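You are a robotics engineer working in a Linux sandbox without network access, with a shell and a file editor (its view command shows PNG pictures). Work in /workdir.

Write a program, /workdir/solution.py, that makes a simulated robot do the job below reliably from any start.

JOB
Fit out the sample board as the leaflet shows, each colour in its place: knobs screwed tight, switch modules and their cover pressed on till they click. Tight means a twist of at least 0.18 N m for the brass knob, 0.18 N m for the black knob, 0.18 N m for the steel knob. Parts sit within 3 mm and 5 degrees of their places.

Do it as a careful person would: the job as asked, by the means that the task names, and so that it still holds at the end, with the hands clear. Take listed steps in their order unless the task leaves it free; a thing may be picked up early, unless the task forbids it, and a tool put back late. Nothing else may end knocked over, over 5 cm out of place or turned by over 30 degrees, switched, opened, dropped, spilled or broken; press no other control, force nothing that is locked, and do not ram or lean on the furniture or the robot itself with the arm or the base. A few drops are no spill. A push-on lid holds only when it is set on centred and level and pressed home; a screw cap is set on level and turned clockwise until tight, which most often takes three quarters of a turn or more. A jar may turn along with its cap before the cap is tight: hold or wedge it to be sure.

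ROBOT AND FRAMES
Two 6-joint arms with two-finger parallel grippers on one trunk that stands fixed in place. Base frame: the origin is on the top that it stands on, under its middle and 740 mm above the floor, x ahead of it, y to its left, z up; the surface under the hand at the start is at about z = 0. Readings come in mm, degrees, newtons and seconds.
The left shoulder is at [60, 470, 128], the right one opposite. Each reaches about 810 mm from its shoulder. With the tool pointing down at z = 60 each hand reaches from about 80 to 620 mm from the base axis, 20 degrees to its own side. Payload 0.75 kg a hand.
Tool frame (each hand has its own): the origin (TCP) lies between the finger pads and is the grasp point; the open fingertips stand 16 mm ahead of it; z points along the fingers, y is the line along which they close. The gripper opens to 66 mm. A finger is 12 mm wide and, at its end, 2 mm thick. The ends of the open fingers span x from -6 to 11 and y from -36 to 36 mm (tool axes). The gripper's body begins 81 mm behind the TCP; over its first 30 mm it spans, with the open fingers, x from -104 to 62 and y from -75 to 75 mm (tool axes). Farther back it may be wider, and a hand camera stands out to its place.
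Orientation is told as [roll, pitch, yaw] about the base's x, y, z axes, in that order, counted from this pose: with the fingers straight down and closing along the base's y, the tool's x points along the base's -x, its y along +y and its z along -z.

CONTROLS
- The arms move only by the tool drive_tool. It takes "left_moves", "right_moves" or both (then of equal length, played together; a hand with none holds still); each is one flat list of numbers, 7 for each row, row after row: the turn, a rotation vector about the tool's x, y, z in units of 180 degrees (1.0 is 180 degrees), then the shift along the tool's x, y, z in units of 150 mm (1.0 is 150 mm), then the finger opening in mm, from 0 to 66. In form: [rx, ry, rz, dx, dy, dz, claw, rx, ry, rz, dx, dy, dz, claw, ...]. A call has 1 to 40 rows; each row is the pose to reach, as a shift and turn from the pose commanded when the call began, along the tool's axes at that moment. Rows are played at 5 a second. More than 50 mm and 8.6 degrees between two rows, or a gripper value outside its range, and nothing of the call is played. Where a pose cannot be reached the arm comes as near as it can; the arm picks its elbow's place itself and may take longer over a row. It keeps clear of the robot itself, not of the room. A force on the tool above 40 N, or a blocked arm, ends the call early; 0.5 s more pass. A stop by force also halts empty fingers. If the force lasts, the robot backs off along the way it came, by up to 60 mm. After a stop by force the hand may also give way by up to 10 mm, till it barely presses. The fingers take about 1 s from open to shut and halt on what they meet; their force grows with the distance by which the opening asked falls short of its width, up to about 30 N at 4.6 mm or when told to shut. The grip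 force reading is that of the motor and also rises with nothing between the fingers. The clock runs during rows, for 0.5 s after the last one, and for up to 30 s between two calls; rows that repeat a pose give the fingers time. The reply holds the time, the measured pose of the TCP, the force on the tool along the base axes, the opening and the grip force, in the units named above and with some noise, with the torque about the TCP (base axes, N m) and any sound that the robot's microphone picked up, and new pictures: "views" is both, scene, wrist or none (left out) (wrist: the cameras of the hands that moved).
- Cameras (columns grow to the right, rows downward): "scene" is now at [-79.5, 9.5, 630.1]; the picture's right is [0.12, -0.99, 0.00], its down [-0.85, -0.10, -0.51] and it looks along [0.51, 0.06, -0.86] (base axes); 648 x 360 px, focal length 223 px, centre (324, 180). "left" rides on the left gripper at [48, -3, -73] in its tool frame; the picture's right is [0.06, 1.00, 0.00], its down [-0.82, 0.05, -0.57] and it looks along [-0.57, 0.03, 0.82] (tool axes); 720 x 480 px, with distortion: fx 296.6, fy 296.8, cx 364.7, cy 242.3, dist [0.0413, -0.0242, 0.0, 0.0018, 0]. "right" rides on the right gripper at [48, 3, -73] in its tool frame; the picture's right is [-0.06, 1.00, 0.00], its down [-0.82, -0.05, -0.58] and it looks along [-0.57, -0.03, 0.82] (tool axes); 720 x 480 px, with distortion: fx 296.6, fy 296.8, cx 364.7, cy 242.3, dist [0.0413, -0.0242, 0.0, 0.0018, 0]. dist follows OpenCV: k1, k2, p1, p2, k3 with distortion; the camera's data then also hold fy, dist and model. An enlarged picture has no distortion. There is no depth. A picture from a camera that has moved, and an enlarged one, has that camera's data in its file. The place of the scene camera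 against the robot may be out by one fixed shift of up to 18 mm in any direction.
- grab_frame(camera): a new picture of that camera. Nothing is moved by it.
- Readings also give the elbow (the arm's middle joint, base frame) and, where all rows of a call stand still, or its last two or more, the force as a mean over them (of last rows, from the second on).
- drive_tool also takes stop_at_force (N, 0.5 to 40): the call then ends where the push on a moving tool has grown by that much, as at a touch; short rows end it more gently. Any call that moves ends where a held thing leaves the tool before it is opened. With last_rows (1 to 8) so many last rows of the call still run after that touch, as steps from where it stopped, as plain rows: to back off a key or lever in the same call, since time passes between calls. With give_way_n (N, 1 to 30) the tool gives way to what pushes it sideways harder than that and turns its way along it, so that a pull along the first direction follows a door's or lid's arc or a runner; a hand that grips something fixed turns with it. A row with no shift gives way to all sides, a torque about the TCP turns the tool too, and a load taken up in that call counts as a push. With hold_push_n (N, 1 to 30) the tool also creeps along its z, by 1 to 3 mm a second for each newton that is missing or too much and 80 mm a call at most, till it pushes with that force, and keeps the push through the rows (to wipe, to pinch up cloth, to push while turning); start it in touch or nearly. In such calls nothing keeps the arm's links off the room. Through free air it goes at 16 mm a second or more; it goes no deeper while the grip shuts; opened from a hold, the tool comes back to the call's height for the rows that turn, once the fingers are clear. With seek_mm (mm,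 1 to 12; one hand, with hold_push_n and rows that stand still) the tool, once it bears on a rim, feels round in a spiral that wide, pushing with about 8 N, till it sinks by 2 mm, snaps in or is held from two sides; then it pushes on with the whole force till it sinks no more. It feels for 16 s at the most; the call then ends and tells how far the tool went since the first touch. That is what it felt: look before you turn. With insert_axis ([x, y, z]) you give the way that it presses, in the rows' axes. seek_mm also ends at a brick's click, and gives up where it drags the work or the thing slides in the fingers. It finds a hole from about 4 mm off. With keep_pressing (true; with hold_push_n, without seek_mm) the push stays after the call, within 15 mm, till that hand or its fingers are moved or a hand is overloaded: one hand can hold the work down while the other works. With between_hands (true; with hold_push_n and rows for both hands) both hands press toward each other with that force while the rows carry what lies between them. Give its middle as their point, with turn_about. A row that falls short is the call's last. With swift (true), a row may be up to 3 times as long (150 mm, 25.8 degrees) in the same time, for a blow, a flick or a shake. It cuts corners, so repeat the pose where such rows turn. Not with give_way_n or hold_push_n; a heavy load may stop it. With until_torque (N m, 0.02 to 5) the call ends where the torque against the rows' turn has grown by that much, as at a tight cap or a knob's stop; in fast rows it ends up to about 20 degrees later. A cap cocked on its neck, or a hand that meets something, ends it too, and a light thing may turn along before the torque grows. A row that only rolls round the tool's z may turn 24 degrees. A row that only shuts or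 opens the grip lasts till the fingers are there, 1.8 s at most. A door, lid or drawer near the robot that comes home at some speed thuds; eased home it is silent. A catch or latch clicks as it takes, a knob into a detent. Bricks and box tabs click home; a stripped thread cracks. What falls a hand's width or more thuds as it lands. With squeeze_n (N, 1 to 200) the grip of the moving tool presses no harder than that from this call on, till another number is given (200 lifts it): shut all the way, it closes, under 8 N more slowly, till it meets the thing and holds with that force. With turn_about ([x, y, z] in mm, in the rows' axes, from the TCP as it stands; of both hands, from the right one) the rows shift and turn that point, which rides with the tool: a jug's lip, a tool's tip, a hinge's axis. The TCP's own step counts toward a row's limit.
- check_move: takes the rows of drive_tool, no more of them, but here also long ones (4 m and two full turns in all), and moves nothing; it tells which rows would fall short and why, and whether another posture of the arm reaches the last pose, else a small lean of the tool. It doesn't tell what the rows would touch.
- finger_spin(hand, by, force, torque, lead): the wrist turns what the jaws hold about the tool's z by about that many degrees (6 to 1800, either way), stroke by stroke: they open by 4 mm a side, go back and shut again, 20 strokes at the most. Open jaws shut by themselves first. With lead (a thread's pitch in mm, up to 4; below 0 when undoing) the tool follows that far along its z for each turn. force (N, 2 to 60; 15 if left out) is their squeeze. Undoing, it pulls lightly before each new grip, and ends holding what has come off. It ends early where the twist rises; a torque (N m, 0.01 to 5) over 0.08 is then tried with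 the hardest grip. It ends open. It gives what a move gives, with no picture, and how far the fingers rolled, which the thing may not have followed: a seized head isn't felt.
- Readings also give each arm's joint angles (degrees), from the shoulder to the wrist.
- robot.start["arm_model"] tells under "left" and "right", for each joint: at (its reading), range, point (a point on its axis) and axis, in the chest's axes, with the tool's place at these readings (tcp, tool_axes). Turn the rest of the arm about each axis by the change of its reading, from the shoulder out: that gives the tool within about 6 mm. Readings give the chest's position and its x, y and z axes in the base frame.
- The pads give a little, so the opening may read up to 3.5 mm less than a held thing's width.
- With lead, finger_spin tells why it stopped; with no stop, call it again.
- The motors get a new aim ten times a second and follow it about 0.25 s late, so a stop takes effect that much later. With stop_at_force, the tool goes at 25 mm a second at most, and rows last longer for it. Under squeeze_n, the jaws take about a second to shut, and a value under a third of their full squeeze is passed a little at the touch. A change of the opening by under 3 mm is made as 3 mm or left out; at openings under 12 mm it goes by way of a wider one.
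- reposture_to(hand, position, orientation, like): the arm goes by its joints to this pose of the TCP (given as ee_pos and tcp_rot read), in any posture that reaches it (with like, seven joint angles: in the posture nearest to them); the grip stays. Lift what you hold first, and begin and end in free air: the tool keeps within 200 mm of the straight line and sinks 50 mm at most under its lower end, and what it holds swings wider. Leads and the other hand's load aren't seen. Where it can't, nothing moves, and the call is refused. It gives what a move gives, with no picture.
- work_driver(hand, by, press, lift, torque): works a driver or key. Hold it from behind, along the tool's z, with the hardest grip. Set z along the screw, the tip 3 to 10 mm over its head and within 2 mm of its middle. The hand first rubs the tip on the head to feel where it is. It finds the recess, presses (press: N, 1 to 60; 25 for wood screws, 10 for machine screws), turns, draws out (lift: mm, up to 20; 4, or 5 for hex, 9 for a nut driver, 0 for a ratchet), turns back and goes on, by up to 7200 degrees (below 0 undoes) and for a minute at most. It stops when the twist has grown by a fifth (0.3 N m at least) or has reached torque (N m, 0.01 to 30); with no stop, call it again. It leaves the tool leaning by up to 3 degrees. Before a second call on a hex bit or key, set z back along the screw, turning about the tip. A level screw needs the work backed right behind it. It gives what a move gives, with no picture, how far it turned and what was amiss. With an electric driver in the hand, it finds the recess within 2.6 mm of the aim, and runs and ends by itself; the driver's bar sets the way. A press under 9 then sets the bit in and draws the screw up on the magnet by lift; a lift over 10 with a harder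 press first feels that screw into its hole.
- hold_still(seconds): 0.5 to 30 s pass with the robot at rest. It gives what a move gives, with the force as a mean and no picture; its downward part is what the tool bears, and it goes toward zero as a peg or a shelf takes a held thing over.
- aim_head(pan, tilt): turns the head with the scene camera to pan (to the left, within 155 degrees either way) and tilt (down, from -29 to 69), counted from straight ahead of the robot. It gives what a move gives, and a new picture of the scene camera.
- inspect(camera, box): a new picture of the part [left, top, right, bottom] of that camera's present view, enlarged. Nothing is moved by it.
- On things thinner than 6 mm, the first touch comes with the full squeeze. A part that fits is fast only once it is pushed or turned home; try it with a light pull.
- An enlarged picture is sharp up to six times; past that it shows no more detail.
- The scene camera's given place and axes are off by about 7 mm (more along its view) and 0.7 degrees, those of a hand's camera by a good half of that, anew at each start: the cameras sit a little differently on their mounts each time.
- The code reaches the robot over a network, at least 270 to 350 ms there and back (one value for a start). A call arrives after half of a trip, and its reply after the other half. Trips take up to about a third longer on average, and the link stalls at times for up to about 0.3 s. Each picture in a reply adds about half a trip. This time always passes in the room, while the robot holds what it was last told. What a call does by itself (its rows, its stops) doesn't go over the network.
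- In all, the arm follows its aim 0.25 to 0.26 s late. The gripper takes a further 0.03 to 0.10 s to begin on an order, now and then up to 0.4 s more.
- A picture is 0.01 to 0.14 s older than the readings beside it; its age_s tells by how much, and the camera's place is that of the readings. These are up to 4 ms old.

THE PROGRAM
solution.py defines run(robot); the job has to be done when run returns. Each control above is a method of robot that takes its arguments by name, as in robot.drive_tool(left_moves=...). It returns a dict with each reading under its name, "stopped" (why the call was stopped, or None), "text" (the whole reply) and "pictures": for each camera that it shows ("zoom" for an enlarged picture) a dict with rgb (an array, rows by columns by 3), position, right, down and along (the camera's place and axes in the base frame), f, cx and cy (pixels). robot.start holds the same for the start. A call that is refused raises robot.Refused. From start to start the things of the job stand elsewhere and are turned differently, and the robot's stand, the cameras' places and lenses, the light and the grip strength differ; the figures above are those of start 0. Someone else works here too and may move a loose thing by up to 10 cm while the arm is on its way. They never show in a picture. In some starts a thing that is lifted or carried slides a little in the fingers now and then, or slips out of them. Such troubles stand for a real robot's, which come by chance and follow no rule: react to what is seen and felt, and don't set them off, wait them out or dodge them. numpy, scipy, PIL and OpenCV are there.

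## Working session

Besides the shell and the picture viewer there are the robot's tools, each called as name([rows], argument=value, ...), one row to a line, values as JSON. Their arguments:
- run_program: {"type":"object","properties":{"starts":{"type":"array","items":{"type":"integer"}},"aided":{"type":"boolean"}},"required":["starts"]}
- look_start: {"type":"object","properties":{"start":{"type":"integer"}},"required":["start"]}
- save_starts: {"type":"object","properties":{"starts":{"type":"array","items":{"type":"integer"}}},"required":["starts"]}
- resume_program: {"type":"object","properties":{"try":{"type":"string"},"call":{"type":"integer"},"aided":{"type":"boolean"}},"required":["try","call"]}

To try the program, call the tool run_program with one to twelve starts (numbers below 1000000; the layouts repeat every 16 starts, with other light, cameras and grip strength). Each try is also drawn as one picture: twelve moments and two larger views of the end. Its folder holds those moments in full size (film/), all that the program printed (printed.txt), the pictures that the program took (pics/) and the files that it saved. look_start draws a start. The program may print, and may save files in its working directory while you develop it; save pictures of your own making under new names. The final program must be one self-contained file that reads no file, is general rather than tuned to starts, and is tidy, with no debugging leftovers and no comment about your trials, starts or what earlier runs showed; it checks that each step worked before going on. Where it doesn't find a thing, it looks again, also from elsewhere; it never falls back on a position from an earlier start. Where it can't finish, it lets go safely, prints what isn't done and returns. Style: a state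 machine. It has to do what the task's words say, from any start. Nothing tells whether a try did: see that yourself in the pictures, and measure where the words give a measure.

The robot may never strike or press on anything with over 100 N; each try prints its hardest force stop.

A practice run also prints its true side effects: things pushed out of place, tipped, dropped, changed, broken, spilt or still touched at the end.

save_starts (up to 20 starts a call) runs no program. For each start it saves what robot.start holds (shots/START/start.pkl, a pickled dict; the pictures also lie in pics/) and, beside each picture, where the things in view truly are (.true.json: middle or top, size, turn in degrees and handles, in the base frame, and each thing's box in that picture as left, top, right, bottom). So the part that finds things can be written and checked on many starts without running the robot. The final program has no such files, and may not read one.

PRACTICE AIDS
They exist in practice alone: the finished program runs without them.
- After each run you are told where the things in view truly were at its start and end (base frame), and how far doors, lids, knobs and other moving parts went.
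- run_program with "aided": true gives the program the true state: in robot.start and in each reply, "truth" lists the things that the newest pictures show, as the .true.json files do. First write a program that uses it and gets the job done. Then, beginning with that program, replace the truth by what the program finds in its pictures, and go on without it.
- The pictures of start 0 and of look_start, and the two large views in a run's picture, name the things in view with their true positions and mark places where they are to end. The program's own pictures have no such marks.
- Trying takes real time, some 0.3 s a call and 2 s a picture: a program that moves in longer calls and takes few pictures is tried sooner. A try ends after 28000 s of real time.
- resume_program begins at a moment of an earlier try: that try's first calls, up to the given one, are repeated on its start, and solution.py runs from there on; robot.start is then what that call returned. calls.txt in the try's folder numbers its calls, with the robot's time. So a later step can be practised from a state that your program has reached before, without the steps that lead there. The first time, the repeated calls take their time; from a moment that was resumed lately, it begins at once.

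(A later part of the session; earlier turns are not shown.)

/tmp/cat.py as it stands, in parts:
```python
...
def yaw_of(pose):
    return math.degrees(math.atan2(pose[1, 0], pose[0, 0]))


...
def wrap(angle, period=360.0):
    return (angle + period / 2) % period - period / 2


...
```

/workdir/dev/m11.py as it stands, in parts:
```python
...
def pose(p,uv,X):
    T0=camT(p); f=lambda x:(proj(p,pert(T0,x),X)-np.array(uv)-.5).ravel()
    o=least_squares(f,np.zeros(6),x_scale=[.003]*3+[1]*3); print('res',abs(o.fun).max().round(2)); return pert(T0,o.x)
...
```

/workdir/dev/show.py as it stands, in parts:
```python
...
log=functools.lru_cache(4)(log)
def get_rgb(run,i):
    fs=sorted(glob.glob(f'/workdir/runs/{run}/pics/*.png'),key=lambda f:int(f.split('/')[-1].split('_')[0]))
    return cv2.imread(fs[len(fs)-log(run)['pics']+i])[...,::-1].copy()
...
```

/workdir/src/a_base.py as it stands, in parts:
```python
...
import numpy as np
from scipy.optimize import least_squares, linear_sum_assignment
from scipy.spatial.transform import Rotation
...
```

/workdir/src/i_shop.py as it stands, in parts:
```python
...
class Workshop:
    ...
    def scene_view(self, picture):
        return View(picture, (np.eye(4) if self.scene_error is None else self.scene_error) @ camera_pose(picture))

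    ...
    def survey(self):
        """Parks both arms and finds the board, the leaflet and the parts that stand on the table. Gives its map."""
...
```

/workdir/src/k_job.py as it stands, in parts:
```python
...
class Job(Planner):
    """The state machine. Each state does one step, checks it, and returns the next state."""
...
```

```bash
cd /workdir && cat src/k_job.py
```

```text
# ---------------------------------------------------------------------------------------------
# The job
# ---------------------------------------------------------------------------------------------

TIGHT_TORQUE = 0.18
MOST_FAILURES = 10


class Job(Planner):
    """The state machine. Each state does one step, checks it, and returns the next state."""

    def __init__(self, robot):
        super().__init__(robot)
        self.part = self.arm = self.grasp = self.stopover = self.local_board = None
        self.calibrated, self.setbacks, self.inspections = False, 0, 0
        self.spin, self.clicks, self.drag = 0, 0, 0.0
        self.leads, self.swept = [], False

    def run(self):
        state = self.prepare
        while state is not None:
            dbg_state(self, state)
            try:
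                state = state()
            except Setback as setback:
                print(f"{state.__name__}: {setback}")
                dbg('SETBACK', state.__name__, setback)
                self.setbacks += 1
                if self.part is not None:
                    self.part.failures += 1
                state = self.recover if self.setbacks < MOST_FAILURES + 4 else self.finish

    # Getting to know the table

    def prepare(self):
        """Moves the arms out of sight, finds the board, and measures how the cameras and arms are off."""
        for arm in self.arms:
            self.park(arm)
        self.link.call("aim_head", pan=0, tilt=58 + 3 * (self.setbacks % 3))
        self.board = self.scene_error = None
        self.fit_mounts()
        self.survey()
        self.calibrate()
        self.calibrated = True
        return self.look_over

    def look_over(self):
        """Takes stock of the table before the next part."""
        self.table, self.setbacks = self.survey(), 0
        return self.choose

    def choose(self):
        """Takes up the next part in the leaflet's order and plans how to move it."""
        self.part = part = next((part for part in self.parts if not part.done), None)
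        if part is None:
            return self.inspect
        if part.failures >= MOST_FAILURES or dbg_stop(part):
            return self.finish
        if part.placed:
            return self.revisit
        if part.pose is None:
            return self.search
        ways = self.ways_to_place(part, part.pose)
        if not ways or ways[0][0] > 25:
            ways += self.ways_by_stopover(part)
        for cost, grasp, stopover in by_cost(ways)[:12]:
            self.park(self.other(grasp.arm))
            if grasp.arm.accepts([grasp.hand(part.pose, back) for back in (HOVER, 0)]):
                dbg('CHOOSE', part.name, grasp.arm.side, cost, grasp.spin, grasp.lean, grasp.opening, stopover is not None and untwist(stopover))
                self.arm, self.grasp, self.stopover = grasp.arm, grasp, stopover
                return self.approach
            dbg('  refused', grasp.arm.side, cost, grasp.spin, grasp.lean)
        part.lose(part.pose)
        raise Setback(f"the {part.name} cannot be reached")

    # Looking for a part that is not where it should be

    def search(self):
        """Lists the spots where the scene camera shows something that may be the part."""
        part, table = self.part, self.survey()
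        if part.pose is not None:
            return self.choose
        spots = odd_spots(table, self.table, part, self.board_blocks(), self.explained())[:4]
        self.leads = [(table.views[0].eye, spot, self.zoom(table.views[0], spot, 0.25)) for spot in spots]
        if part.last_seen is not None:
            spot = part.last_seen[:3, 3]
            self.leads.insert(2, (spot + 500 * UP, spot, self.zoom(table.views[0], spot, 0.25)))
        self.swept = False
        dbg('  leads', *[lead[1][:2] for lead in self.leads])
        return self.examine

    def sweep(self):
        """Looks over the table with the hands' cameras, for what the scene camera cannot see."""
        self.swept = True
        for arm in self.arms:
            self.arm = arm
            self.park(self.other(arm))
            for x, y, yaw in ((400, 330, 0), (330, 150, -20), (220, 200, -90), (220, 300, -160), (250, 450, 60)):
                joints = self.lookout(arm, planar(x, arm.sign * y, 230, arm.sign * yaw) @ FLIP)
                if joints is not None:
                    arm.travel(joints, self.blocks())
                    table = TableMap([arm.look()])
                    known = self.explained() + self.board_blocks() + POLE_BLOCKS + BASE_BLOCKS
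                    self.leads += [(table.views[0].eye, spot, None) for spot in odd_spots(table, None, self.part, [], known)[:1]]
        return self.examine

    def examine(self):
        """Has a close look at the next spot where the part may be."""
        part = self.part
        if not self.leads:
            if not self.swept:
                return self.sweep
            part.failures += 3
            raise Setback(f"the {part.name} is not to be found")
        eye, spot, overview = self.leads.pop(0)
        relief = Relief(spot, self.board, self.blocks(part)[1:])
        spot = relief.along_sight(eye, spot, 0.7 * part.shape.height)
        self.arm = min(self.arms, key=lambda arm: np.linalg.norm(arm.shoulder - spot))
        views = self.views_of(self.arm, spot) + [view for view in [overview] if view is not None]
        if len(views) < 2:
            return self.examine
        fit = fit_fallen(views, part, relief, spot, self.hiding(part, shift(*spot[:2], spot[2] - part.shape.height / 2)))
        dbg('  examined', spot, '->', (fit.pose @ part.shape.middle)[:3, 3], 'yaw', yaw_of(fit.pose), 'tilt', tilt_of(fit.pose), fit.support, fit.strength, fit.count)
        for view in views: dbg_fit('fallen', view, part.wire, fit.pose)
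        if fit.support < 0.55 or fit.strength < 0.45:
            return self.examine
        part.pose = levelled(fit.pose, fit.pose[2, 3]) if tilt_of(fit.pose) < 2.5 else fit.pose
        if part.shape is DOOR:
            part.pose = face_hole(views, part.pose)
        part.astray = False
        error = offset(part.pose, self.board @ part.place)
        part.placed = (np.linalg.norm(error[:2]) < 3 and abs(error[2]) < 2.5 + PROUD.get(part.shape, 0) and tilt_of(part.pose) < 6
                       and (part.shape is KNOB or abs(wrap(error[5], part.shape.period)) < 4))
        return self.choose

    # Taking a part

    def sight_part(self, reach):
        """Finds the part with the hand's camera; tells how far it is from where it was thought to be."""
        part, view = self.part, self.arm.look()
        fit = self.see_part(view, part, reach)
        if fit.support < 0.55:
            part.lose(part.pose)
            raise Setback(f"the {part.name} is not where it was")
        before, part.pose = part.pose, face_hole([view], fit.pose) if part.shape is DOOR else fit.pose
        change = offset(part.pose, before)
        return np.linalg.norm(change[:2]), np.linalg.norm(change[3:])

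    def approach(self):
        """Brings the open hand over the part."""
        arm, part, grasp = self.arm, self.part, self.grasp
        arm.claw = grasp.opening
        arm.travel(arm.need(grasp.hand(part.pose, HOVER)), self.blocks())
        if max(self.sight_part(16)) > 8:
            return self.choose
        arm.move(grasp.hand(part.pose, part.shape.grip_depth + 12))
        self.sight_part(3)
        return self.take

    def take(self):
        """Lowers the fingers beside the part, shuts them and lifts it."""
        arm, part, grasp = self.arm, self.part, self.grasp
        pose, hand, above = part.pose, grasp.hand(part.pose), grasp.hand(part.pose, part.shape.grip_depth + 7)
        part.lose(pose)
        arm.move(above)
        arm.settle(above, 1.5, 1.5, sag=3)
        arm.move(hand, 6)
        if not arm.settle(hand, 1.3, 1.5, 5, sag=1.8) and not arm.settle(hand, 3, 3, 0, sag=3.5):
            raise Setback(f"the fingers do not get down beside the {part.name}")
        slip = untwist(inverse(arm.hand) @ hand) * [1, 0, 1, 0, 1, 0]
        arm.grip(0, 6)
        dbg('  grip', arm.opening, arm.link.last[arm.side + '_gripper_force'])
        if not arm.holds(grasp.width):
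            raise Setback(f"the fingers did not shut on the {part.name}")
        arm.load, arm.width, arm.held = part, grasp.width, twist(slip) @ inverse(grasp.hold)
        arm.move(arm.within_reach(shift(z=22) @ arm.hand))
        self.sight_load()
        return self.bring if self.stopover is None else self.set_down

    def sight_load(self):
        view = self.arm.look()
        if not self.see_held(view, self.arm):
            raise Setback(f"the {self.part.name} is not as it should be between the fingers")
        return view

    def set_down(self):
        """Rests the part on a stopover and lets go of it."""
        arm, part, spot = self.arm, self.part, self.stopover
        arm.travel(arm.need(shift(z=25) @ spot @ inverse(arm.held)), self.blocks())
        view = arm.look()
        sure = self.see_held(view, arm)
        if carry(spot, part.shape.hull)[:, 2].min() > 5:
            about = shift(*(inverse(self.board) @ spot)[:3, 3])
            spot = inverse(self.board) @ spot
            spot = self.see_board(view, arm, self.board, about) @ spot
        down = spot @ inverse(arm.held)
        if sure:
            arm.move(shift(z=7) @ down)
            arm.settle(shift(z=7) @ down, 2.0, 1.5, sag=3)
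        for height in range(0 if sure else 21, -7, -3):
            arm.move(shift(z=height) @ down, 3, push=3.0)
            dbg('  set down', offset(arm.hand, down))
            if arm.hand[2, 3] > down[2, 3] + height + (-1.5 if sure else 2.5):
                break
        pose = arm.hand @ arm.held
        self.let_go()
        if sure and tilt_of(spot) < 5:
            part.pose, part.astray = levelled(pose, self.stopover[2, 3]), False
        else:
            part.lose(pose)
        return self.choose

    def let_go(self):
        """Stops pushing, opens the fingers and draws them back."""
        arm = self.arm
        arm.load = None
        arm.relax()
        arm.grip(arm.opening + 12)
        self.draw_back()

    def draw_back(self):
        arm, start = self.arm, self.arm.hand
        arm.move(arm.within_reach(start @ shift(z=-14)), 5, learn=False, rest=0)
        arm.move(arm.within_reach(start @ shift(z=-HOVER)), learn=not arm.lost_aim)
        arm.restore_aim()

    # Putting it in its place

    def place_at(self, height):
        """A frame straight over the part's place, at some height over the table, turned as the hand is to be."""
        return self.local_board @ shift(z=height - self.part.place[2, 3]) @ self.part.place @ turn_z(self.spin)

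    def over_place(self, height):
        """The hand's pose that holds the part's underside there. The hand will turn a knob, so it has to be upright."""
        held = self.arm.held @ turn_z(self.grasp.spin)
        if self.part.shape is KNOB:
            held = frame(FLIP[:3, :3], held[:3, 3])
        return self.place_at(height) @ inverse(held)

    def over_part(self, back=0.0):
        """The pose of the empty hand at the part in its place."""
        return self.place_at(self.part.place[2, 3] + back) @ upright_grip(self.part.shape)

    def height(self):
        """How high the underside of the held part is over the table."""
        return (inverse(self.local_board) @ self.arm.hand @ self.arm.held)[2, 3]

    def sight_place(self):
        self.local_board = self.see_board(self.sight_load(), self.arm, self.local_board, self.part.place)

    def bring(self):
        """Carries the part over its place and finds the place with the hand's camera."""
        arm, part = self.arm, self.part
        self.local_board, self.clicks = self.board, self.link.clicks
        self.spin = self.grasp.spin if part.shape is DOOR else self.arm_for_place(part, arm)[1]
        arm.travel(arm.need(arm.within_reach(self.over_place(ENTRY[part.shape] + 18))), self.blocks())
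        self.sight_place()
        return self.insert

    def line_up(self):
        """Holds the part just over its place, as exactly as the arm can."""
        arm, entry = self.arm, ENTRY[self.part.shape]
        arm.move(self.over_place(entry + 7), 6)
        self.sight_place()
        arm.settle(self.over_place(entry + 4), 0.6, 0.7, 6, sag=2)

    def circle(self, radius, push):
        """Feels round the place's middle while it pushes lightly."""
        arm, hand = self.arm, self.over_place(self.height())
        turns = np.radians(np.arange(0, 406, 45)) if radius else []
        poses = [shift(radius * math.cos(turn), radius * math.sin(turn)) @ hand for turn in turns]
        arm.follow([arm.need(pose) for pose in poses + [hand] for _ in range(2)], push=push)
        dbg('  circle', radius, 'height', self.height(), 'miss', offset(arm.hand, self.over_place(self.height())), arm.force)

    def lower(self, floor, good_enough):
        """Lowers the part step by step; where it is held up, circles till it goes on. Tells if it got down."""
        arm, radii = self.arm, [0.0, 1.2, 2.0, 3.0]
        for _ in range(14):
            before = self.height()
            arm.move(self.over_place(max(floor, before - 6)), 2.0, learn=False)
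            dbg('  lower', self.height(), 'miss', offset(arm.hand, self.over_place(self.height())), arm.force)
            while before - 1.5 < self.height() >= good_enough:
                if not radii:
                    return False
                self.circle(radii.pop(0), 5.0)
            if self.height() < good_enough:
                return True
        return False

    def insert(self):
        """Lowers the part into its place; a knob goes on its stud and has to catch the thread."""
        part, floor = self.part, self.part.place[2, 3]
        for attempt in range(3):
            self.line_up()
            if part.shape is KNOB:
                self.lower(floor + 2, STUD_TOP + 0.5)
                self.circle(1.2 * attempt, 4.0)
                part.placed = True
                part.placed = self.thread_catches()
            elif self.lower(floor - 1, floor + 3.0):
                self.circle(0, 6.0)
                part.placed = True
            if part.placed:
                self.let_go()
                return self.check
        raise Setback(f"the {part.name} does not go in")

    def thread_catches(self):
        """Gives the knob its first turn and tries it with a light pull."""
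        arm = self.arm
        arm.roll(150 - arm.joints[5], until_torque=0.15)
        self.drag = float(np.clip(arm.resistance, 0.03, 0.09))
        before, hand = self.height(), arm.hand
        for lift in (1.5, 3.0, 5.0):
            arm.move(shift(z=lift) @ hand, 2.5, learn=False)
            dbg('  pull', lift, before, self.height() - before, self.drag, arm.force)
            if self.height() - before < 0.25 * lift and (arm.force[2] < -6 or lift > 2):
                return True
        arm.move(shift(z=10) @ hand, 4, learn=False)
        arm.restore_aim()
        return False

    def revisit(self):
        """Brings the empty hand back over a part that is in its place."""
        self.arm, self.spin = self.arm_for_place(self.part)
        self.local_board = self.board
        self.park(self.other(self.arm))
        self.arm.travel(self.arm.need(self.arm.within_reach(self.over_part(HOVER))), self.blocks())
        return self.check

    def check(self):
        """Looks whether the part sits in its place, and goes on to fasten it if it needs that."""
        arm, part = self.arm, self.part
        if arm.opening < part.shape.size[1] + 8:
            arm.grip(part.shape.size[1] + 14)
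        view = arm.look()
        self.local_board = self.see_board(view, arm, self.local_board, part.place, part)
        if not self.sits(view, part, self.local_board):
            part.lose(self.board @ part.place)
            raise Setback(f"the {part.name} does not sit in its place")
        if part.shape in (STONE, DOOR) or part.fastened:
            part.done = True
            return self.look_over
        return self.screw if part.shape is KNOB else self.press

    # Fastening it

    def grip_knob(self, wound):
        """Shuts the fingers on the knob on its stud, with the last joint wound to some angle."""
        arm = self.arm
        arm.relax()
        arm.grip(KNOB.size[1] + 13, 1)
        arm.roll(wound - arm.aim[5])
        for _ in range(2):
            self.spin = wrap(self.spin + arm.need(self.over_part(2))[5] - wound)
        hand = self.over_part(2)
        if not arm.settle(hand, 0.7, 1.0, 5, sag=1.8) and not arm.settle(hand, 2.0, 2.5, 3, sag=3.5):
            raise Setback("the fingers do not get down beside the knob")
        arm.grip(0, 2)
        if not arm.holds(KNOB.size[1]):
            raise Setback("the fingers did not shut on the knob")

    def screw(self):
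        """Runs the knob down its thread, stroke by stroke, till the twist rises."""
        arm = self.arm
        arm.move(self.over_part(22))
        arm.settle(self.over_part(22), 1.5, 1.5, sag=3)
        arm.move(self.over_part(2), 6)
        for _ in range(12):
            self.grip_knob(-150)
            reply = arm.roll(300, until_torque=0.1)
            dbg('  stroke', arm.joints[5], arm.resistance, offset(arm.hand, self.over_part(2))[:3], arm.force)
            if reply["stopped"] or arm.resistance > self.drag + 0.12:
                self.let_go()
                return self.tighten
            self.drag = (self.drag + arm.resistance) / 2
        part = self.part
        self.let_go()
        part.lose(self.board @ part.place)
        raise Setback(f"the {part.name} does not get tight")

    def tighten(self):
        """Takes a fresh, centred grip and twists in small steps till the torque is well over what is asked."""
        arm, part = self.arm, self.part
        self.spin = self.arm_for_place(part, arm)[1]
        arm.move(arm.within_reach(self.over_part(30)))
        self.local_board = self.see_board(arm.look(), arm, self.local_board, part.place)
        arm.move(self.over_part(22))
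        arm.move(self.over_part(2), 6)
        self.grip_knob(arm.joints[5])
        twists, reached = [0.0], 0.0
        while len(twists) < 18 and reached < 1.45 * TIGHT_TORQUE:
            arm.roll(1.5, rest=3)
            twists.append(arm.resistance - self.drag)
            reached = np.mean(sorted(twists)[-2:])
        dbg('  twists', np.array(twists), self.drag, offset(arm.hand, self.over_part(2))[:3])
        self.let_go()
        if reached < 1.15 * TIGHT_TORQUE:
            raise Setback(f"the {part.name} is not tight yet")
        part.fastened = True
        return self.check

    def press(self):
        """Presses on the part with the fingertips, harder and harder, till it clicks."""
        arm, part = self.arm, self.part
        if self.link.clicks == self.clicks:
            arm.grip(40 if part.shape is COVER else 0, 2)
            top = self.over_part(part.shape.grip_depth)
            above = shift(z=16 if part.shape is COVER else 8) @ top
            arm.move(above)
            arm.settle(above, 1.0, 1.5, sag=2)
            arm.move(shift(z=1) @ top, 2.5, learn=False)
            for push in range(6, 40, 4):
                arm.follow([arm.need(shift(z=arm.hand[2, 3] - top[2, 3]) @ top)] * 2, push=push)
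                dbg('  press', push, offset(arm.hand, top), arm.force)
                if self.link.clicks > self.clicks or arm.force[2] > 33:
                    break
            arm.relax()
            self.draw_back()
        if self.link.clicks == self.clicks:
            raise Setback(f"the {part.name} did not click")
        part.fastened = True
        return self.check

    # When something has gone wrong, and at the end

    def recover(self):
        """Gets the hand empty and clear of the work."""
        arm = self.arm
        if not self.calibrated:
            return self.prepare
        if arm is not None and arm.load is not None:
            part = arm.load
            if not arm.holds(arm.width):
                part.lose(arm.hand @ arm.held)
                arm.load = None
                self.draw_back()
                return self.choose
            if not part.placed:
                arm.move(arm.within_reach(shift(z=max(0.0, 75 - (arm.hand @ arm.held)[2, 3])) @ arm.hand), 6, learn=False)
                arm.restore_aim()
                spots = self.spots_for_load(self.grasp)
                if spots:
                    self.stopover = spots[3 * (self.setbacks - 1) % len(spots)]
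                    return self.set_down
                raise Setback(f"there is no room to put the {part.name} down")
        if arm is not None and not arm.parked:
            self.let_go()
        if self.part is not None and self.part.placed:
            self.survey()
        return self.choose

    def inspect(self):
        """Looks whether all parts still sit in their places, and has those seen to that do not."""
        self.inspections += 1
        for part in self.parts if self.inspections < 3 else ():
            view = sharpest(self.table.views, self.pose_of(part)[:3, 3])
            edges, blocks = self.board_edges(self.board, part)
            board = refine([view], edges, self.board, self.board, [2, 2, 1, 0.2, 0.2, 0.4], (4, 3, 2, 1.5), blocks).pose
            part.done = self.sits(view, part, board)
        return self.finish if all(part.done for part in self.parts) else self.choose

    def finish(self):
        """Leaves the hands empty and clear, and tells how things stand."""
        for arm in self.arms:
            try:
                if arm.load is not None:
                    self.arm = arm
                    self.put_down_here()
                self.park(arm)
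            except Setback as setback:
                print(f"finish: {setback}")
        missing = [part.name for part in self.parts if not part.done]
        print("Not done: " + ", ".join(missing) if missing else "The sample board is fitted out.")

    def put_down_here(self):
        """Lowers what the hand holds till something bears it, and lets go."""
        arm = self.arm
        arm.load, hand = None, arm.hand
        for depth in range(3, int(hand[2, 3] - FINGERTIP), 3):
            arm.move(shift(z=-depth) @ hand, 3, push=3.0)
            if arm.hand[2, 3] > hand[2, 3] - depth + 2.5:
                break
        self.let_go()


def run(robot):
    Job(robot).run()
```

```bash
cd /workdir && cat src/z_debug.py dev/load.py dev/resume.sh dev/show.py dev/sum.py dev/ed.py; ls runs shots | head -100
```

```text
import pickle, traceback, time, base64
np.set_printoptions(precision=2, suppress=True, linewidth=250)
_D = dict(n=0, t=0.0, lines=open('trace.txt', 'w'), fits=[], calls=[], pic=None, job=None, pics=0, snaps={})
STOP_AT = None
RESUME = None
def _fmt(a):
    if isinstance(a, (float, np.floating)): return f'{a:.2f}'
    if isinstance(a, tuple): return '(' + ' '.join(_fmt(x) for x in a) + ')'
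    if isinstance(a, np.ndarray) and a.ndim == 1: return '[' + ' '.join(f'{x:.2f}' for x in a) + ']'
    return str(a)
def dbg(*a):
    _D['lines'].write(f"{_D['n']:4d} {_D['t']:5.0f} " + ' '.join(_fmt(x) for x in a) + '\n'); _D['lines'].flush()
def dbg_stop(part): return STOP_AT is not None and STOP_AT in part.name
def dbg_fit(tag, view, edges, pose, blocks=()):
    _D['fits'].append(dict(tag=tag, n=_D['n'], pic=view.meta, cam=view.pose, open=np.packbits(view.open > .5), edges=edges.__dict__, pose=pose,
                           blocks=[(b.pose, b.half) for b in blocks], part=_D['job'].part and _D['job'].part.name))
_view = View.__init__
def _view_init(self, picture, pose):
    _view(self, picture, pose); self.meta = {a: b for a, b in picture.items() if a != 'rgb'}
View.__init__ = _view_init
_call = Link.call
def _logged(self, name, **k):
    try: r = _call(self, name, **k)
    except Setback as e: dbg('   >> REFUSED', e); raise
    _D['n'] += 1; _D['t'] = self.last['time_s']
    for c, p in r.get('pictures', {}).items(): p['index'] = _D['pics']; p['n'] = _D['n']; _D['pics'] += 1
    _D['calls'].append(dict({a: b for a, b in r.items() if a != 'pictures'}, call=name, args=k, n=_D['n'], pics=[{a: b for a, b in p.items() if a != 'rgb'} for p in r.get('pictures', {}).values()]))
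    t = r.get('text', '')
    extra = [l for l in t.split('\n') if l and not l.startswith(('left_', 'right_', 'chest', 'head', 'time_s', 'truth', 'left joints allow', 'right joints allow'))]
    if name not in ('grab_frame', 'inspect', 'check_move', 'aim_head') and (r.get('stopped') or extra): dbg('   >>', name, r.get('stopped'), ' | '.join(extra)[:400])
    return r
Link.call = _logged
_SH = dict(STONE=STONE, DOOR=DOOR, KNOB=KNOB, MODULE=MODULE, COVER=COVER)
def _pack(v, job):
    if isinstance(v, Arm): return ('@arm', job.arms.index(v))
    if isinstance(v, Part): return ('@part', job.parts.index(v))
    if isinstance(v, Shape): return ('@shape', [k for k in _SH if _SH[k] is v][0])
    if isinstance(v, Link): return ('@link',)
    if isinstance(v, (TableMap, View)): return None
    if isinstance(v, tuple): return tuple(_pack(x, job) for x in v)
    if isinstance(v, list): return [_pack(x, job) for x in v]
    if type(v).__name__ in ('Grasp', 'Block'): return ('@obj', type(v).__name__, {k: _pack(x, job) for k, x in v.__dict__.items()})
    if callable(v): return ('@state', v.__name__)
    return v
def _unpack(v, job):
    if isinstance(v, list): return [_unpack(x, job) for x in v]
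    if isinstance(v, tuple) and v and isinstance(v[0], str) and v[0].startswith('@'):
        if v[0] == '@obj':
            o = object.__new__(globals()[v[1]]); o.__dict__.update({k: _unpack(x, job) for k, x in v[2].items()}); return o
        return {'@arm': lambda: job.arms[v[1]], '@part': lambda: job.parts[v[1]], '@shape': lambda: _SH[v[1]], '@link': lambda: job.link, '@state': lambda: getattr(job, v[1])}[v[0]]()
    return v
def dbg_state(job, state):
    d = lambda o, skip=(): {k: _pack(v, job) for k, v in o.__dict__.items() if k not in skip}
    _D['snaps'][_D['n'], state.__name__] = pickle.dumps(dict(state=state.__name__, n=_D['n'], clicks=job.link.clicks, job=d(job, ('arms', 'parts')), arms=[d(a) for a in job.arms],
        parts=[d(p, ('place', 'finish', 'name', 'edges', 'wire')) for p in job.parts], last={k: v for k, v in job.link.last.items() if k not in ('pictures', 'truth')}))
    dbg('STATE', state.__name__, job.part and job.part.name)
def run(robot):
    first = None
    if RESUME:
        S = pickle.loads(base64.b64decode(RESUME))
        class _R:
            start = dict(S['last'], pictures={s: dict(right=[1, 0, 0], down=[0, 1, 0], along=[0, 0, 1], position=[0, 0, 0]) for s in ('left', 'right')})
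            def __getattr__(self, k): return getattr(robot, k)
        job = _D['job'] = Job(_R()); _D['n'] = S['n']
        for o, d in zip([job] + job.arms + job.parts, [S['job']] + S['arms'] + S['parts']): o.__dict__.update({k: _unpack(v, job) for k, v in d.items()})
        job.link.clicks = S.get('clicks', 0)
        first = getattr(job, S['state'])
        job.prepare = first
    else:
        job = _D['job'] = Job(robot)
    try: globals().get('EXPERIMENT', Job.run)(job)
    except Exception: dbg(traceback.format_exc()); print(traceback.format_exc()[-900:])
    finally:
        pickle.dump(dict(fits=_D['fits'], calls=_D['calls'], snaps=_D['snaps'], pics=_D['pics'], truth=robot.start.get('truth'), arms=[(a.mount, a.errors, a.trim) for a in job.arms], board=job.board), open('log.pkl', 'wb'))
import glob,pickle,sys,time
_src=''.join(open(f).read() for f in sorted(glob.glob('/workdir/src/[a-y]_*.py')))
open('/tmp/cat.py','w').write(_src)
exec(compile(_src,'/tmp/cat.py','exec'))
from mont import mont
np.set_printoptions(precision=2,suppress=True,linewidth=170)
def log(run): return pickle.load(open(f'/workdir/runs/{run}/log.pkl','rb'))
def pics(run): return [(r,c,p) for r in log(run) for c,p in r.get('pictures',{}).items()]
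def truth(L):
    T={}
    for t in L[0]['truth']:
        n=t['name']
        T[n+'2' if n in T else n]=t
    return T
def draw(view,edges,pose,im=None,col=(0,255,0),blocks=(),k=1):
    if im is None: im=cv2.resize(view.rgb,None,fx=k,fy=k,interpolation=cv2.INTER_CUBIC)
    e=edges.moved(pose); e=e.only(view.visible(e,blocks))
    for u in view.pixels(e.point): cv2.circle(im,tuple(int(v) for v in ((u+.5)*k-.5)*16),14,col,-1,cv2.LINE_AA,4)
    return im
def dbg(*a): pass
def dbg_fit(*a): pass
def snap(run,n,state=None):
    """the Job as it was at a STATE line"""
    L=log(run); k=[k for k in L['snaps'] if k[0]==n and (not state or k[1]==state)][-1]; S=pickle.loads(L['snaps'][k])
    class R:
        start=dict(S['last'],pictures={s:dict(right=[1,0,0],down=[0,1,0],along=[0,0,1],position=[0,0,0]) for s in('left','right')})
    job=Job(R()); SH=dict(STONE=STONE,DOOR=DOOR,KNOB=KNOB,MODULE=MODULE,COVER=COVER)
    def un(v):
        if isinstance(v,list): return [un(x) for x in v]
        if isinstance(v,tuple) and v and isinstance(v[0],str) and v[0].startswith('@'):
            if v[0]=='@obj':
                o=object.__new__(globals()[v[1]]); o.__dict__.update({k:un(x) for k,x in v[2].items()}); return o
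            return {'@arm':lambda:job.arms[v[1]],'@part':lambda:job.parts[v[1]],'@shape':lambda:SH[v[1]],'@link':lambda:job.link,'@state':lambda:getattr(job,v[1])}[v[0]]()
        return v
    for o,d in zip([job]+job.arms+job.parts,[S['job']]+S['arms']+S['parts']): o.__dict__.update({k:un(v) for k,v in d.items()})
    return job
#!/bin/bash
# usage: resume.sh RUN CALL [state] [extra file] ; builds a solution that resumes at that snapshot
cd /workdir
R=$(python3 - "$1" "$2" "$3" <<'P'
import pickle,sys,base64
L=pickle.load(open(f'/workdir/runs/{sys.argv[1]}/log.pkl','rb'))
k=[k for k in L['snaps'] if k[0]==int(sys.argv[2]) and (not sys.argv[3] or k[1]==sys.argv[3])][-1]
print(k,file=sys.stderr); print(base64.b64encode(L['snaps'][k]).decode())
P
)
dev/build.sh "RESUME='$R'"
[ -n "$4" ] && cat "$4" >> solution.py
python3 -m py_compile solution.py
"""show.py RUN n1 n2 ... : draws the logged fits of these call numbers -> /tmp/show.png"""
import sys; sys.path.insert(0,'/workdir/dev')
from load import *
def dbg(*a): pass
def dbg_fit(*a): pass
import functools
log=functools.lru_cache(4)(log)
def get_rgb(run,i):
    fs=sorted(glob.glob(f'/workdir/runs/{run}/pics/*.png'),key=lambda f:int(f.split('/')[-1].split('_')[0]))
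    return cv2.imread(fs[len(fs)-log(run)['pics']+i])[...,::-1].copy()
def get_view(run,f):
    p=dict(f['pic']); p['rgb']=get_rgb(run,p['index'])
    v=View(p,f['cam']); v.open=np.unpackbits(f['open']).reshape(v.open.shape).astype(np.float32); return v
def get_blocks(f):
    out=[]
    for p,h in f['blocks']:
        b=Block(np.eye(4),(1,1,1)); b.pose,b.half=p,h; out.append(b)
    return out
if __name__=='__main__':
    run=sys.argv[1]; L=log(run); ims=[]
    for n in map(int,sys.argv[2:]):
        im=None
        for f in L['fits']:
            if f['n']==n:
                v=get_view(run,f); im=draw(v,Edges(**f['edges']),f['pose'],im,dict(held=(255,0,0),part=(255,0,255)).get(f['tag'],(0,255,0)),get_blocks(f))
        if im is None: im=get_rgb(run,[c for c in L['calls'] if c['n']==n][0]['pics'][0]['index'])
        cv2.putText(im,str(n),(5,20),0,.7,(255,255,0),2); ims.append(cv2.resize(im,(720,480)))
    while len(ims)%2 and len(ims)>1: ims.append(ims[0]*0)
    im=np.vstack([np.hstack(ims[i:i+2]) for i in range(0,len(ims),2)])
    cv2.imwrite('/tmp/show.png',im[...,::-1])
"""sum.py RUNPREFIX : one line of summary and the setbacks for each start"""
import sys,glob,re
for d in sorted(glob.glob(f'/workdir/runs/{sys.argv[1]}*'),key=lambda d:int(d.split('start')[-1])):
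    try: T=open(d+'/trace.txt').read().split('\n')
    except OSError: print(d,'no trace'); continue
    P=open(d+'/printed.txt').read().strip().split('\n')
    print('==',d.split('/')[-1],T[-2][:11],P[-1][:150])
    k=0
    for l in T:
        if 'SETBACK' in l or 'Traceback' in l or 'Error' in l:
            k+=1
            if k<=int(sys.argv[2] if len(sys.argv)>2 else 6): print('   ',l[:150])
    if k>6: print('    ...',k)
def sub(f,a,b,n=1):
    s=open('/workdir/src/'+f).read(); assert s.count(a)>=1,(f,a); open('/workdir/src/'+f,'w').write(s.replace(a,b,n))
def between(f,a,b,new):
    s=open('/workdir/src/'+f).read(); i=s.index(a); j=len(s) if b is None else s.index(b,i); open('/workdir/src/'+f,'w').write(s[:i]+new+s[j:])
runs:
002_start1
003_start0
004_start0
005_start1
005_start15
005_start4
005_start9
006_start1
006_start4
007_start1
008_start1
009_start16
009_start17
009_start18
009_start19
009_start20
009_start21
009_start22
009_start23
010_start0
010_start1
010_start4
011_start0
011_start1
011_start4
012_start0
012_start1
013_start1
014_start1
015_start1
016_start1
017_start1
018_start1
019_start1
020_start32
020_start33
020_start34
020_start35
020_start36
020_start37
020_start38
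020_start39
020_start40
020_start41
020_start42
020_start43

shots:
0
1
10
11
12
13
14
15
2
3
4
5
6
7
8
9
```

```bash
cd /workdir && ls dev && nproc && cat > dev/lint.py <<'E'
"""lint.py FILE : undefined globals, unused locals/globals, unknown attributes, long lines"""
import ast,sys,builtins,re,collections
src=open(sys.argv[1]).read(); tree=ast.parse(src)
glob=set(dir(builtins))
for n in tree.body:
    if isinstance(n,(ast.FunctionDef,ast.ClassDef)): glob.add(n.name)
    else:
        for m in ast.walk(n):
            if isinstance(m,ast.Name) and isinstance(m.ctx,ast.Store): glob.add(m.id)
            if isinstance(m,ast.alias): glob.add((m.asname or m.name).split('.')[0])
def funcs(body):
    for n in body:
        if isinstance(n,ast.FunctionDef): yield n
        elif isinstance(n,ast.ClassDef): yield from funcs(n.body)
for f in funcs(tree.body):
    st=set(); ld=set()
    for m in ast.walk(f):
        if isinstance(m,ast.Name): (st if isinstance(m.ctx,ast.Store) else ld).add(m.id)
        elif isinstance(m,ast.arg): st.add(m.arg)
        elif isinstance(m,ast.FunctionDef) and m is not f: st.add(m.name)
        elif isinstance(m,ast.ExceptHandler) and m.name: st.add(m.name)
    for x in ld-st-glob: print('undefined',f.name,x)
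    for x in st-ld-{'_','self'}: print('unused local',f.name,x)
    for x in (st&glob)-set(dir(builtins)): print('shadows',f.name,x)
words=collections.Counter(re.findall(r'[A-Za-z_]\w*',src))
for g in glob-set(dir(builtins)):
    if words[g]<2 and g!='run': print('unused global',g)
sa=set(); la=set()
for m in ast.walk(tree):
    if isinstance(m,ast.Attribute): (sa if isinstance(m.ctx,ast.Store) else la).add(m.attr)
    if isinstance(m,ast.ClassDef):
        for k in m.body:
            if isinstance(k,ast.FunctionDef): sa.add(k.name)
            else:
                for q in ast.walk(k):
                    if isinstance(q,ast.Name) and isinstance(q.ctx,ast.Store): sa.add(q.id)
print('unused attrs',sorted(a for a in sa-la if not a.startswith('__')))
import numpy,cv2,math
known=set(dir(numpy))|set(dir(cv2))|set(dir(math))|set(dir(numpy.ndarray))|set(dir(numpy.linalg))|set(dir(list))|set(dir(dict))|set(dir(str))
print('unknown attrs',sorted(la-sa-known))
print('long lines',[i+1 for i,l in enumerate(src.split('\n')) if len(l)>120 and 'dbg' not in l])
E
cat src/[a-y]_*.py > /tmp/all.py; python3 dev/lint.py /tmp/all.py | grep -v dbg
```

```text
b1.py
b2.py
build.sh
e1.py
e2.py
e3.py
e4.py
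e5.py
e6.py
ed.py
h1.py
k1.py
kin0.py
load.py
m1.py
m10.py
m11.py
m2.py
m3.py
m4.py
m5.py
m6.py
m7.py
m8.py
m9.py
mont.py
plot.py
resume.sh
show.py
slips.py
sum.py
t1.py
t10.py
t2.py
t3.py
t4.py
t5.py
t6.py
t7.py
t8.py
t9.py
v1.py
v2.py
v3.py
vis0.py
vis1.py
x1.py
x2.py
x3.py
xlib.py
xlib2.py
2
shadows shift x
shadows shift y
shadows planar x
shadows planar yaw
shadows planar y
shadows rectangle x
shadows rectangle y
shadows circle x
shadows uprights x
shadows uprights y
shadows limbs side
shadows slab side
shadows __init__ size
shadows __init__ size
shadows solid_blocks x
shadows solid_blocks side
shadows solid_blocks y
shadows pixels x
shadows pixels y
shadows edge_scores yaw
shadows match side
shadows tone_against_table size
shadows stencil yaw
shadows within x
shadows within y
shadows board_pattern x
shadows board_pattern y
shadows find_board yaw
shadows footprint x
shadows footprint y
shadows face_pattern x
shadows face_pattern y
shadows colour_scores behind
shadows colour_scores yaw
shadows candidates yaw
shadows clear_of_robot shoulder
shadows __init__ x
shadows __init__ y
shadows resting_poses yaw
shadows fit_fallen size
shadows __init__ x
shadows __init__ y
shadows parts_in_order side
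shadows parts_in_order y
shadows on_finger side
shadows finger_edges side
shadows mask_fingers side
shadows finger_points x
shadows finger_points side
shadows finger_points y
shadows __init__ side
shadows unchain x
shadows unchain shoulder
shadows unchain y
shadows to_polar x
shadows to_polar y
shadows from_polar shoulder
shadows leans_for side
shadows ranked_grasps side
shadows __init__ side
shadows blocks y
shadows zoom size
shadows scene_views x
shadows scene_views y
shadows calibration_poses x
shadows calibration_poses yaw
shadows calibration_poses y
shadows sweep x
shadows sweep yaw
shadows sweep y
unused global linear_sum_assignment
unused attrs []
unknown attrs ['Refused', '__dict__', 'along', 'as_euler', 'as_matrix', 'as_rotvec', 'contrast', 'default_rng', 'face_a', 'face_b', 'from_euler', 'from_matrix', 'group', 'normal', 'outline', 'outward', 'point', 'slack', 'start', 'x']
long lines [182, 263, 593, 1014, 1257, 1367, 1596, 1598, 1702, 1755, 1912, 1930, 1940, 2248]
```

```bash
cd /workdir && sed -i 's/from scipy.optimize import least_squares, linear_sum_assignment/from scipy.optimize import least_squares/' src/a_base.py && sed -i 's/for x in (st&glob)-set(dir(builtins)): print.*/pass/' dev/lint.py && grep -l "sight_parts" dev/*.py; ls -t dev | head -8; cat $(grep -l "sight_parts" dev/*.py | tail -1); ls runs/020_start35 runs/020_start35/pics | head -20
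```

```text
dev/t5.py
lint.py
b2.py
b1.py
ed.py
load.py
slips.py
sum.py
h1.py
from load import *
D=pickle.load(open('/tmp/survey.pkl','rb')); out=[]
for run,V,T in D:
    V=[View(p,P) for p,P in V]; t=T['leaflet']; Lf=planar(*t['centre'][:2],0,t['yaw']+90)@shift(-97); t0=time.time()
    B=planar(*T['sample board']['centre'][:2],0,0)
    lf=find_leaflet(V,None); t1=time.time()
    m=TableMap(V); parts=parts_in_order(); sol=leaflet_blocks(lf)+[board_block(B)]
    S=sight_parts(m,parts,[board_block(B)],sol); o=[]
    for p in parts:
        if p not in S: o.append(p.name+' MISSING'); continue
        c=[t for n,t in T.items() if p.name.replace('far ','').replace('near ','') in n]; P=S[p].pose
        t=min(c,key=lambda t:np.hypot(*(P[:2,3]-t['centre'][:2]))); d=np.hypot(*(P[:2,3]-t['centre'][:2])); a=wrap(yaw_of(P)-t['yaw']-90,p.shape.period or 1)
        o.append(f"{S[p].score:.1f}"+(f"[{p.name} {d:.0f} {a:.0f}]" if d>3.5 or abs(a)>3 else ''))
    t2=time.time()
    F=sight_parts(m,parts,[board_block(B)]+[Block(s.pose,p.shape.size) for p,s in S.items()],sol)
    print(run,' '.join(o),round(t2-t1,1),'F:',[f'{p.name} {s.score:.2f}' for p,s in F.items()])
runs/020_start35:
calls.txt
film
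film.png
log.pkl
pics
printed.txt
solution.py
trace.txt

runs/020_start35/pics:
000_left.json
000_left.png
000_right.json
000_right.png
000_scene.json
000_scene.png
003_scene.json
003_scene.png
005_left.json
```

```bash
cd /workdir/dev && cat > r1.py <<'E'
from show import *
def scene_pics(run,k=0):
    L=log(run); C=L['calls']; idx=[i for i,c in enumerate(C) if c['call']=='grab_frame' and c['args']['camera']=='scene']
    out=[]
    for c in C[idx[k]:idx[k]+7]:
        p=dict(c['pics'][0]); p['rgb']=get_rgb(run,p['index']); out.append(p)
    return out
if __name__=='__main__':
  for run in sys.argv[1:]:
    L=log(run); P=scene_pics(run); T=L['truth']
    S=pickle.loads(list(L['snaps'].values())[0])
    class R: start=dict(S['last'],pictures={s:dict(right=[1,0,0],down=[0,1,0],along=[0,0,1],position=[0,0,0]) for s in('left','right')})
    job=Job(R()); job.park=lambda a:None; job.scene_views=lambda:[job.scene_view(p) for p in P]
    t0=time.time(); job.survey(); o=[]
    tb=[t for t in T if t['name']=='sample board'][0]; d0=job.board[:2,3]-tb['centre'][:2]
    for p in job.parts:
        if p.pose is None: o.append(p.name+' MISSING'); continue
        c=[t for t in T if p.name.replace('far ','').replace('near ','') in t['name']]
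        if not c: o.append(p.name+' ?'); continue
        t=min(c,key=lambda t:np.hypot(*(p.pose[:2,3]-d0-t['centre'][:2]))); d=np.hypot(*(p.pose[:2,3]-d0-t['centre'][:2])); a=wrap(yaw_of(p.pose)-t['yaw']-90,p.shape.period or 1)
        if d>6 or abs(a)>4: o.append(f"[{p.name} {d:.0f} {a:.0f}]")
    print(run,d0,o,round(time.time()-t0,1))
E
python3 r1.py 020_start3{2,3,4,5,6,7,8,9} 020_start4{0,1,2,3} 2>&1 | tail -20
```

```text
020_start32 [ -9.42 -17.4 ] [] 5.7
020_start33 [ 21.06 -15.65] [] 5.4
020_start34 [ 4.02 -2.17] [] 5.4
020_start35 [ -6.27 -10.51] [] 5.6
020_start36 [-8.7  -4.64] ['[granite sample 9 0]'] 5.9
020_start37 [19.1  5.9] [] 5.6
020_start38 [-8.84  1.35] [] 5.7
020_start39 [5.23 2.08] [] 5.7
020_start40 [ 14.6  -12.71] [] 6.0
020_start41 [-9.05 -8.61] [] 6.1
020_start42 [15.47 -6.07] [] 5.7
020_start43 [-1.43 -0.58] ['[granite sample 3 23]'] 5.9
```

```bash
cd /workdir/dev && grep -h "held" ../runs/020_start3{3,5}/trace.txt | awk '{gsub(/[\[\]]/,""); s=0; for(i=5;i<=10;i++) if ($i>2||$i<-2) s=1; if(s) print}' | head; cat h1.py | head -30
```

```text
  69   134   held -0.04 -0.06 0.50 0.01 0.03 0.03 change -0.04 -0.06 -0.06 0.01 -0.14 0.03 0.99 0.93 97
  72   141   held -0.04 -0.00 0.46 0.02 0.05 0.02 change 0.00 0.06 -0.04 0.01 0.01 -0.01 0.99 0.91 97
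  93   184   held -0.54 -0.00 0.18 0.03 -0.03 -0.06 change 0.79 -0.00 0.27 0.03 -0.13 -0.06 0.98 0.88 96
  96   190   held -0.94 -0.00 -2.23 0.02 1.44 0.05 change -0.40 -0.00 -2.42 -0.01 1.47 0.11 0.96 0.89 94
  99   194   held -0.96 -0.01 -2.24 0.03 1.59 0.05 change -0.02 -0.00 -0.00 0.01 0.15 -0.00 0.98 0.91 96
 124   235   held 0.02 0.12 1.05 0.04 0.00 -0.01 change -0.16 0.12 -0.09 0.04 0.04 -0.01 0.78 0.57 76
 127   241   held -0.02 -0.01 1.19 -0.07 -0.07 -0.03 change -0.04 -0.12 0.14 -0.12 -0.07 -0.02 0.77 0.64 75
 130   245   held -0.08 -0.07 1.30 -0.16 -0.10 -0.04 change -0.06 -0.07 0.11 -0.08 -0.04 -0.00 0.85 0.74 83
 163   309   held 0.40 -0.04 0.45 0.03 -0.19 0.03 change -0.34 -0.04 -0.19 0.03 -0.22 0.03 1.00 0.90 98
 166   316   held 0.35 -0.01 0.46 0.02 -0.17 0.04 change -0.04 0.03 0.01 -0.00 0.01 0.01 1.00 0.94 98
import sys; sys.path.insert(0,'/workdir/dev')
from show import *
SH=lambda n: KNOB if 'knob' in n else MODULE if 'module' in n else COVER if 'cover' in n else DOOR if 'door' in n else STONE
rng=np.random.default_rng(0); ims=[]
for run in sys.argv[1:]:
  L=log(run); first={}
  for f in L['fits']:
    if f['tag']!='held': continue
    sh=SH(f['part']); v=get_view(run,f); v.open[4:-4,4:-4]=1
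    c=[c for c in L['calls'] if c['n']<=f['n'] and 'left_ee_pos' in c][-1]; side='left' if abs(np.array(c['left_ee_pos'])-f['pose'][:3,3]).sum()<abs(np.array(c['right_ee_pos'])-f['pose'][:3,3]).sum() else 'right'
    hand=f['cam']@inverse(L['arms'][side=='right'][0]); P=f['pose']
    if run=='017_start1' and 379<=f['n']<=385: P=hand@inverse(upright_grip(sh))@shift(-.2,0,-.3)
    t=time.time(); base=fit_held(v,sh,P); t=time.time()-t; errs=[]
    for k in range(5):
        piv=shift(z=sh.height-sh.grip_depth+3); sl=twist([rng.normal()*2,0,-rng.uniform(1,6),0,rng.normal()*(0 if sh is KNOB else 4),0])
        r=fit_held(v,sh,base.pose@piv@inverse(sl)@inverse(piv)); errs.append(np.abs(untwist(inverse(base.pose)@r.pose)[[0,2,4]]))
    print(run,f['n'],f['part'][:12],untwist(upright_grip(sh)@inverse(hand)@base.pose),'%.2f %.2f'%(base.support,base.strength),'err',np.max(errs,0),'%.2fs'%t)
```

```bash
cd /workdir && grep -n "def see_held" -A14 old/src_020/i_shop.py; grep -n "def fit_held" -A16 old/src_020/f_hand.py
```

```text
174:    def see_held(self, view, arm):
175-        """Updates where the part sits between the fingers."""
176-        prior = arm.hand @ arm.held
177-        view = View(view.picture, view.pose)
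178-        fit = fit_held(view, arm.load.shape, prior)
179-        dbg('  held', untwist(upright_grip(arm.load.shape) @ inverse(arm.hand) @ fit.pose), 'change', untwist(inverse(prior) @ fit.pose), fit.support, fit.strength, fit.count)
180-        dbg_fit('held', view, arm.load.shape.edges, fit.pose)
181-        if fit.support < 0.45:
182-            raise Setback(f"the {arm.load.name} is not as it should be between the fingers")
183-        arm.held = inverse(arm.hand) @ fit.pose
184-
185-    def see_board(self, view, arm, prior, about, without=None):
186-        """The board's pose as this arm would have it near the point about (in the board's frame)."""
187-        edges, blocks = self.board_edges(prior, without)
188-        if arm.load is not None:
59:def fit_held(view, shape, pose):
60-    """Fits a part between the fingers. It can only have slid along the pads and turned about the closing line."""
61-    pivot = shift(z=shape.height - shape.grip_depth + 3) @ PINCH
62-    edges, prior = shape.edges.moved(inverse(pivot)), pose @ pivot
63-    still = refine([view], edges, prior, prior, [0.6, 0.6, 0.3, 0.3, 0.3, 0.5], (3, 2, 1.5))
64-    sigma, turns = ([3, 3, 0.3, 0.3, 0.3, 2], [0]) if shape is KNOB else ([4, 4, 0.3, 0.3, 0.3, 5], span(12, 2))
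65-    slid = locate(view, edges, prior, sigma, grid(span(9, 0.8), np.arange(-9, 4, 1.5), [0], turns), 2.0, keep=6)
66-    fit = slid if slid.strength > still.strength + 0.06 else still
67-    fit.pose = fit.pose @ inverse(pivot)
68-    return fit
69-
70-
```

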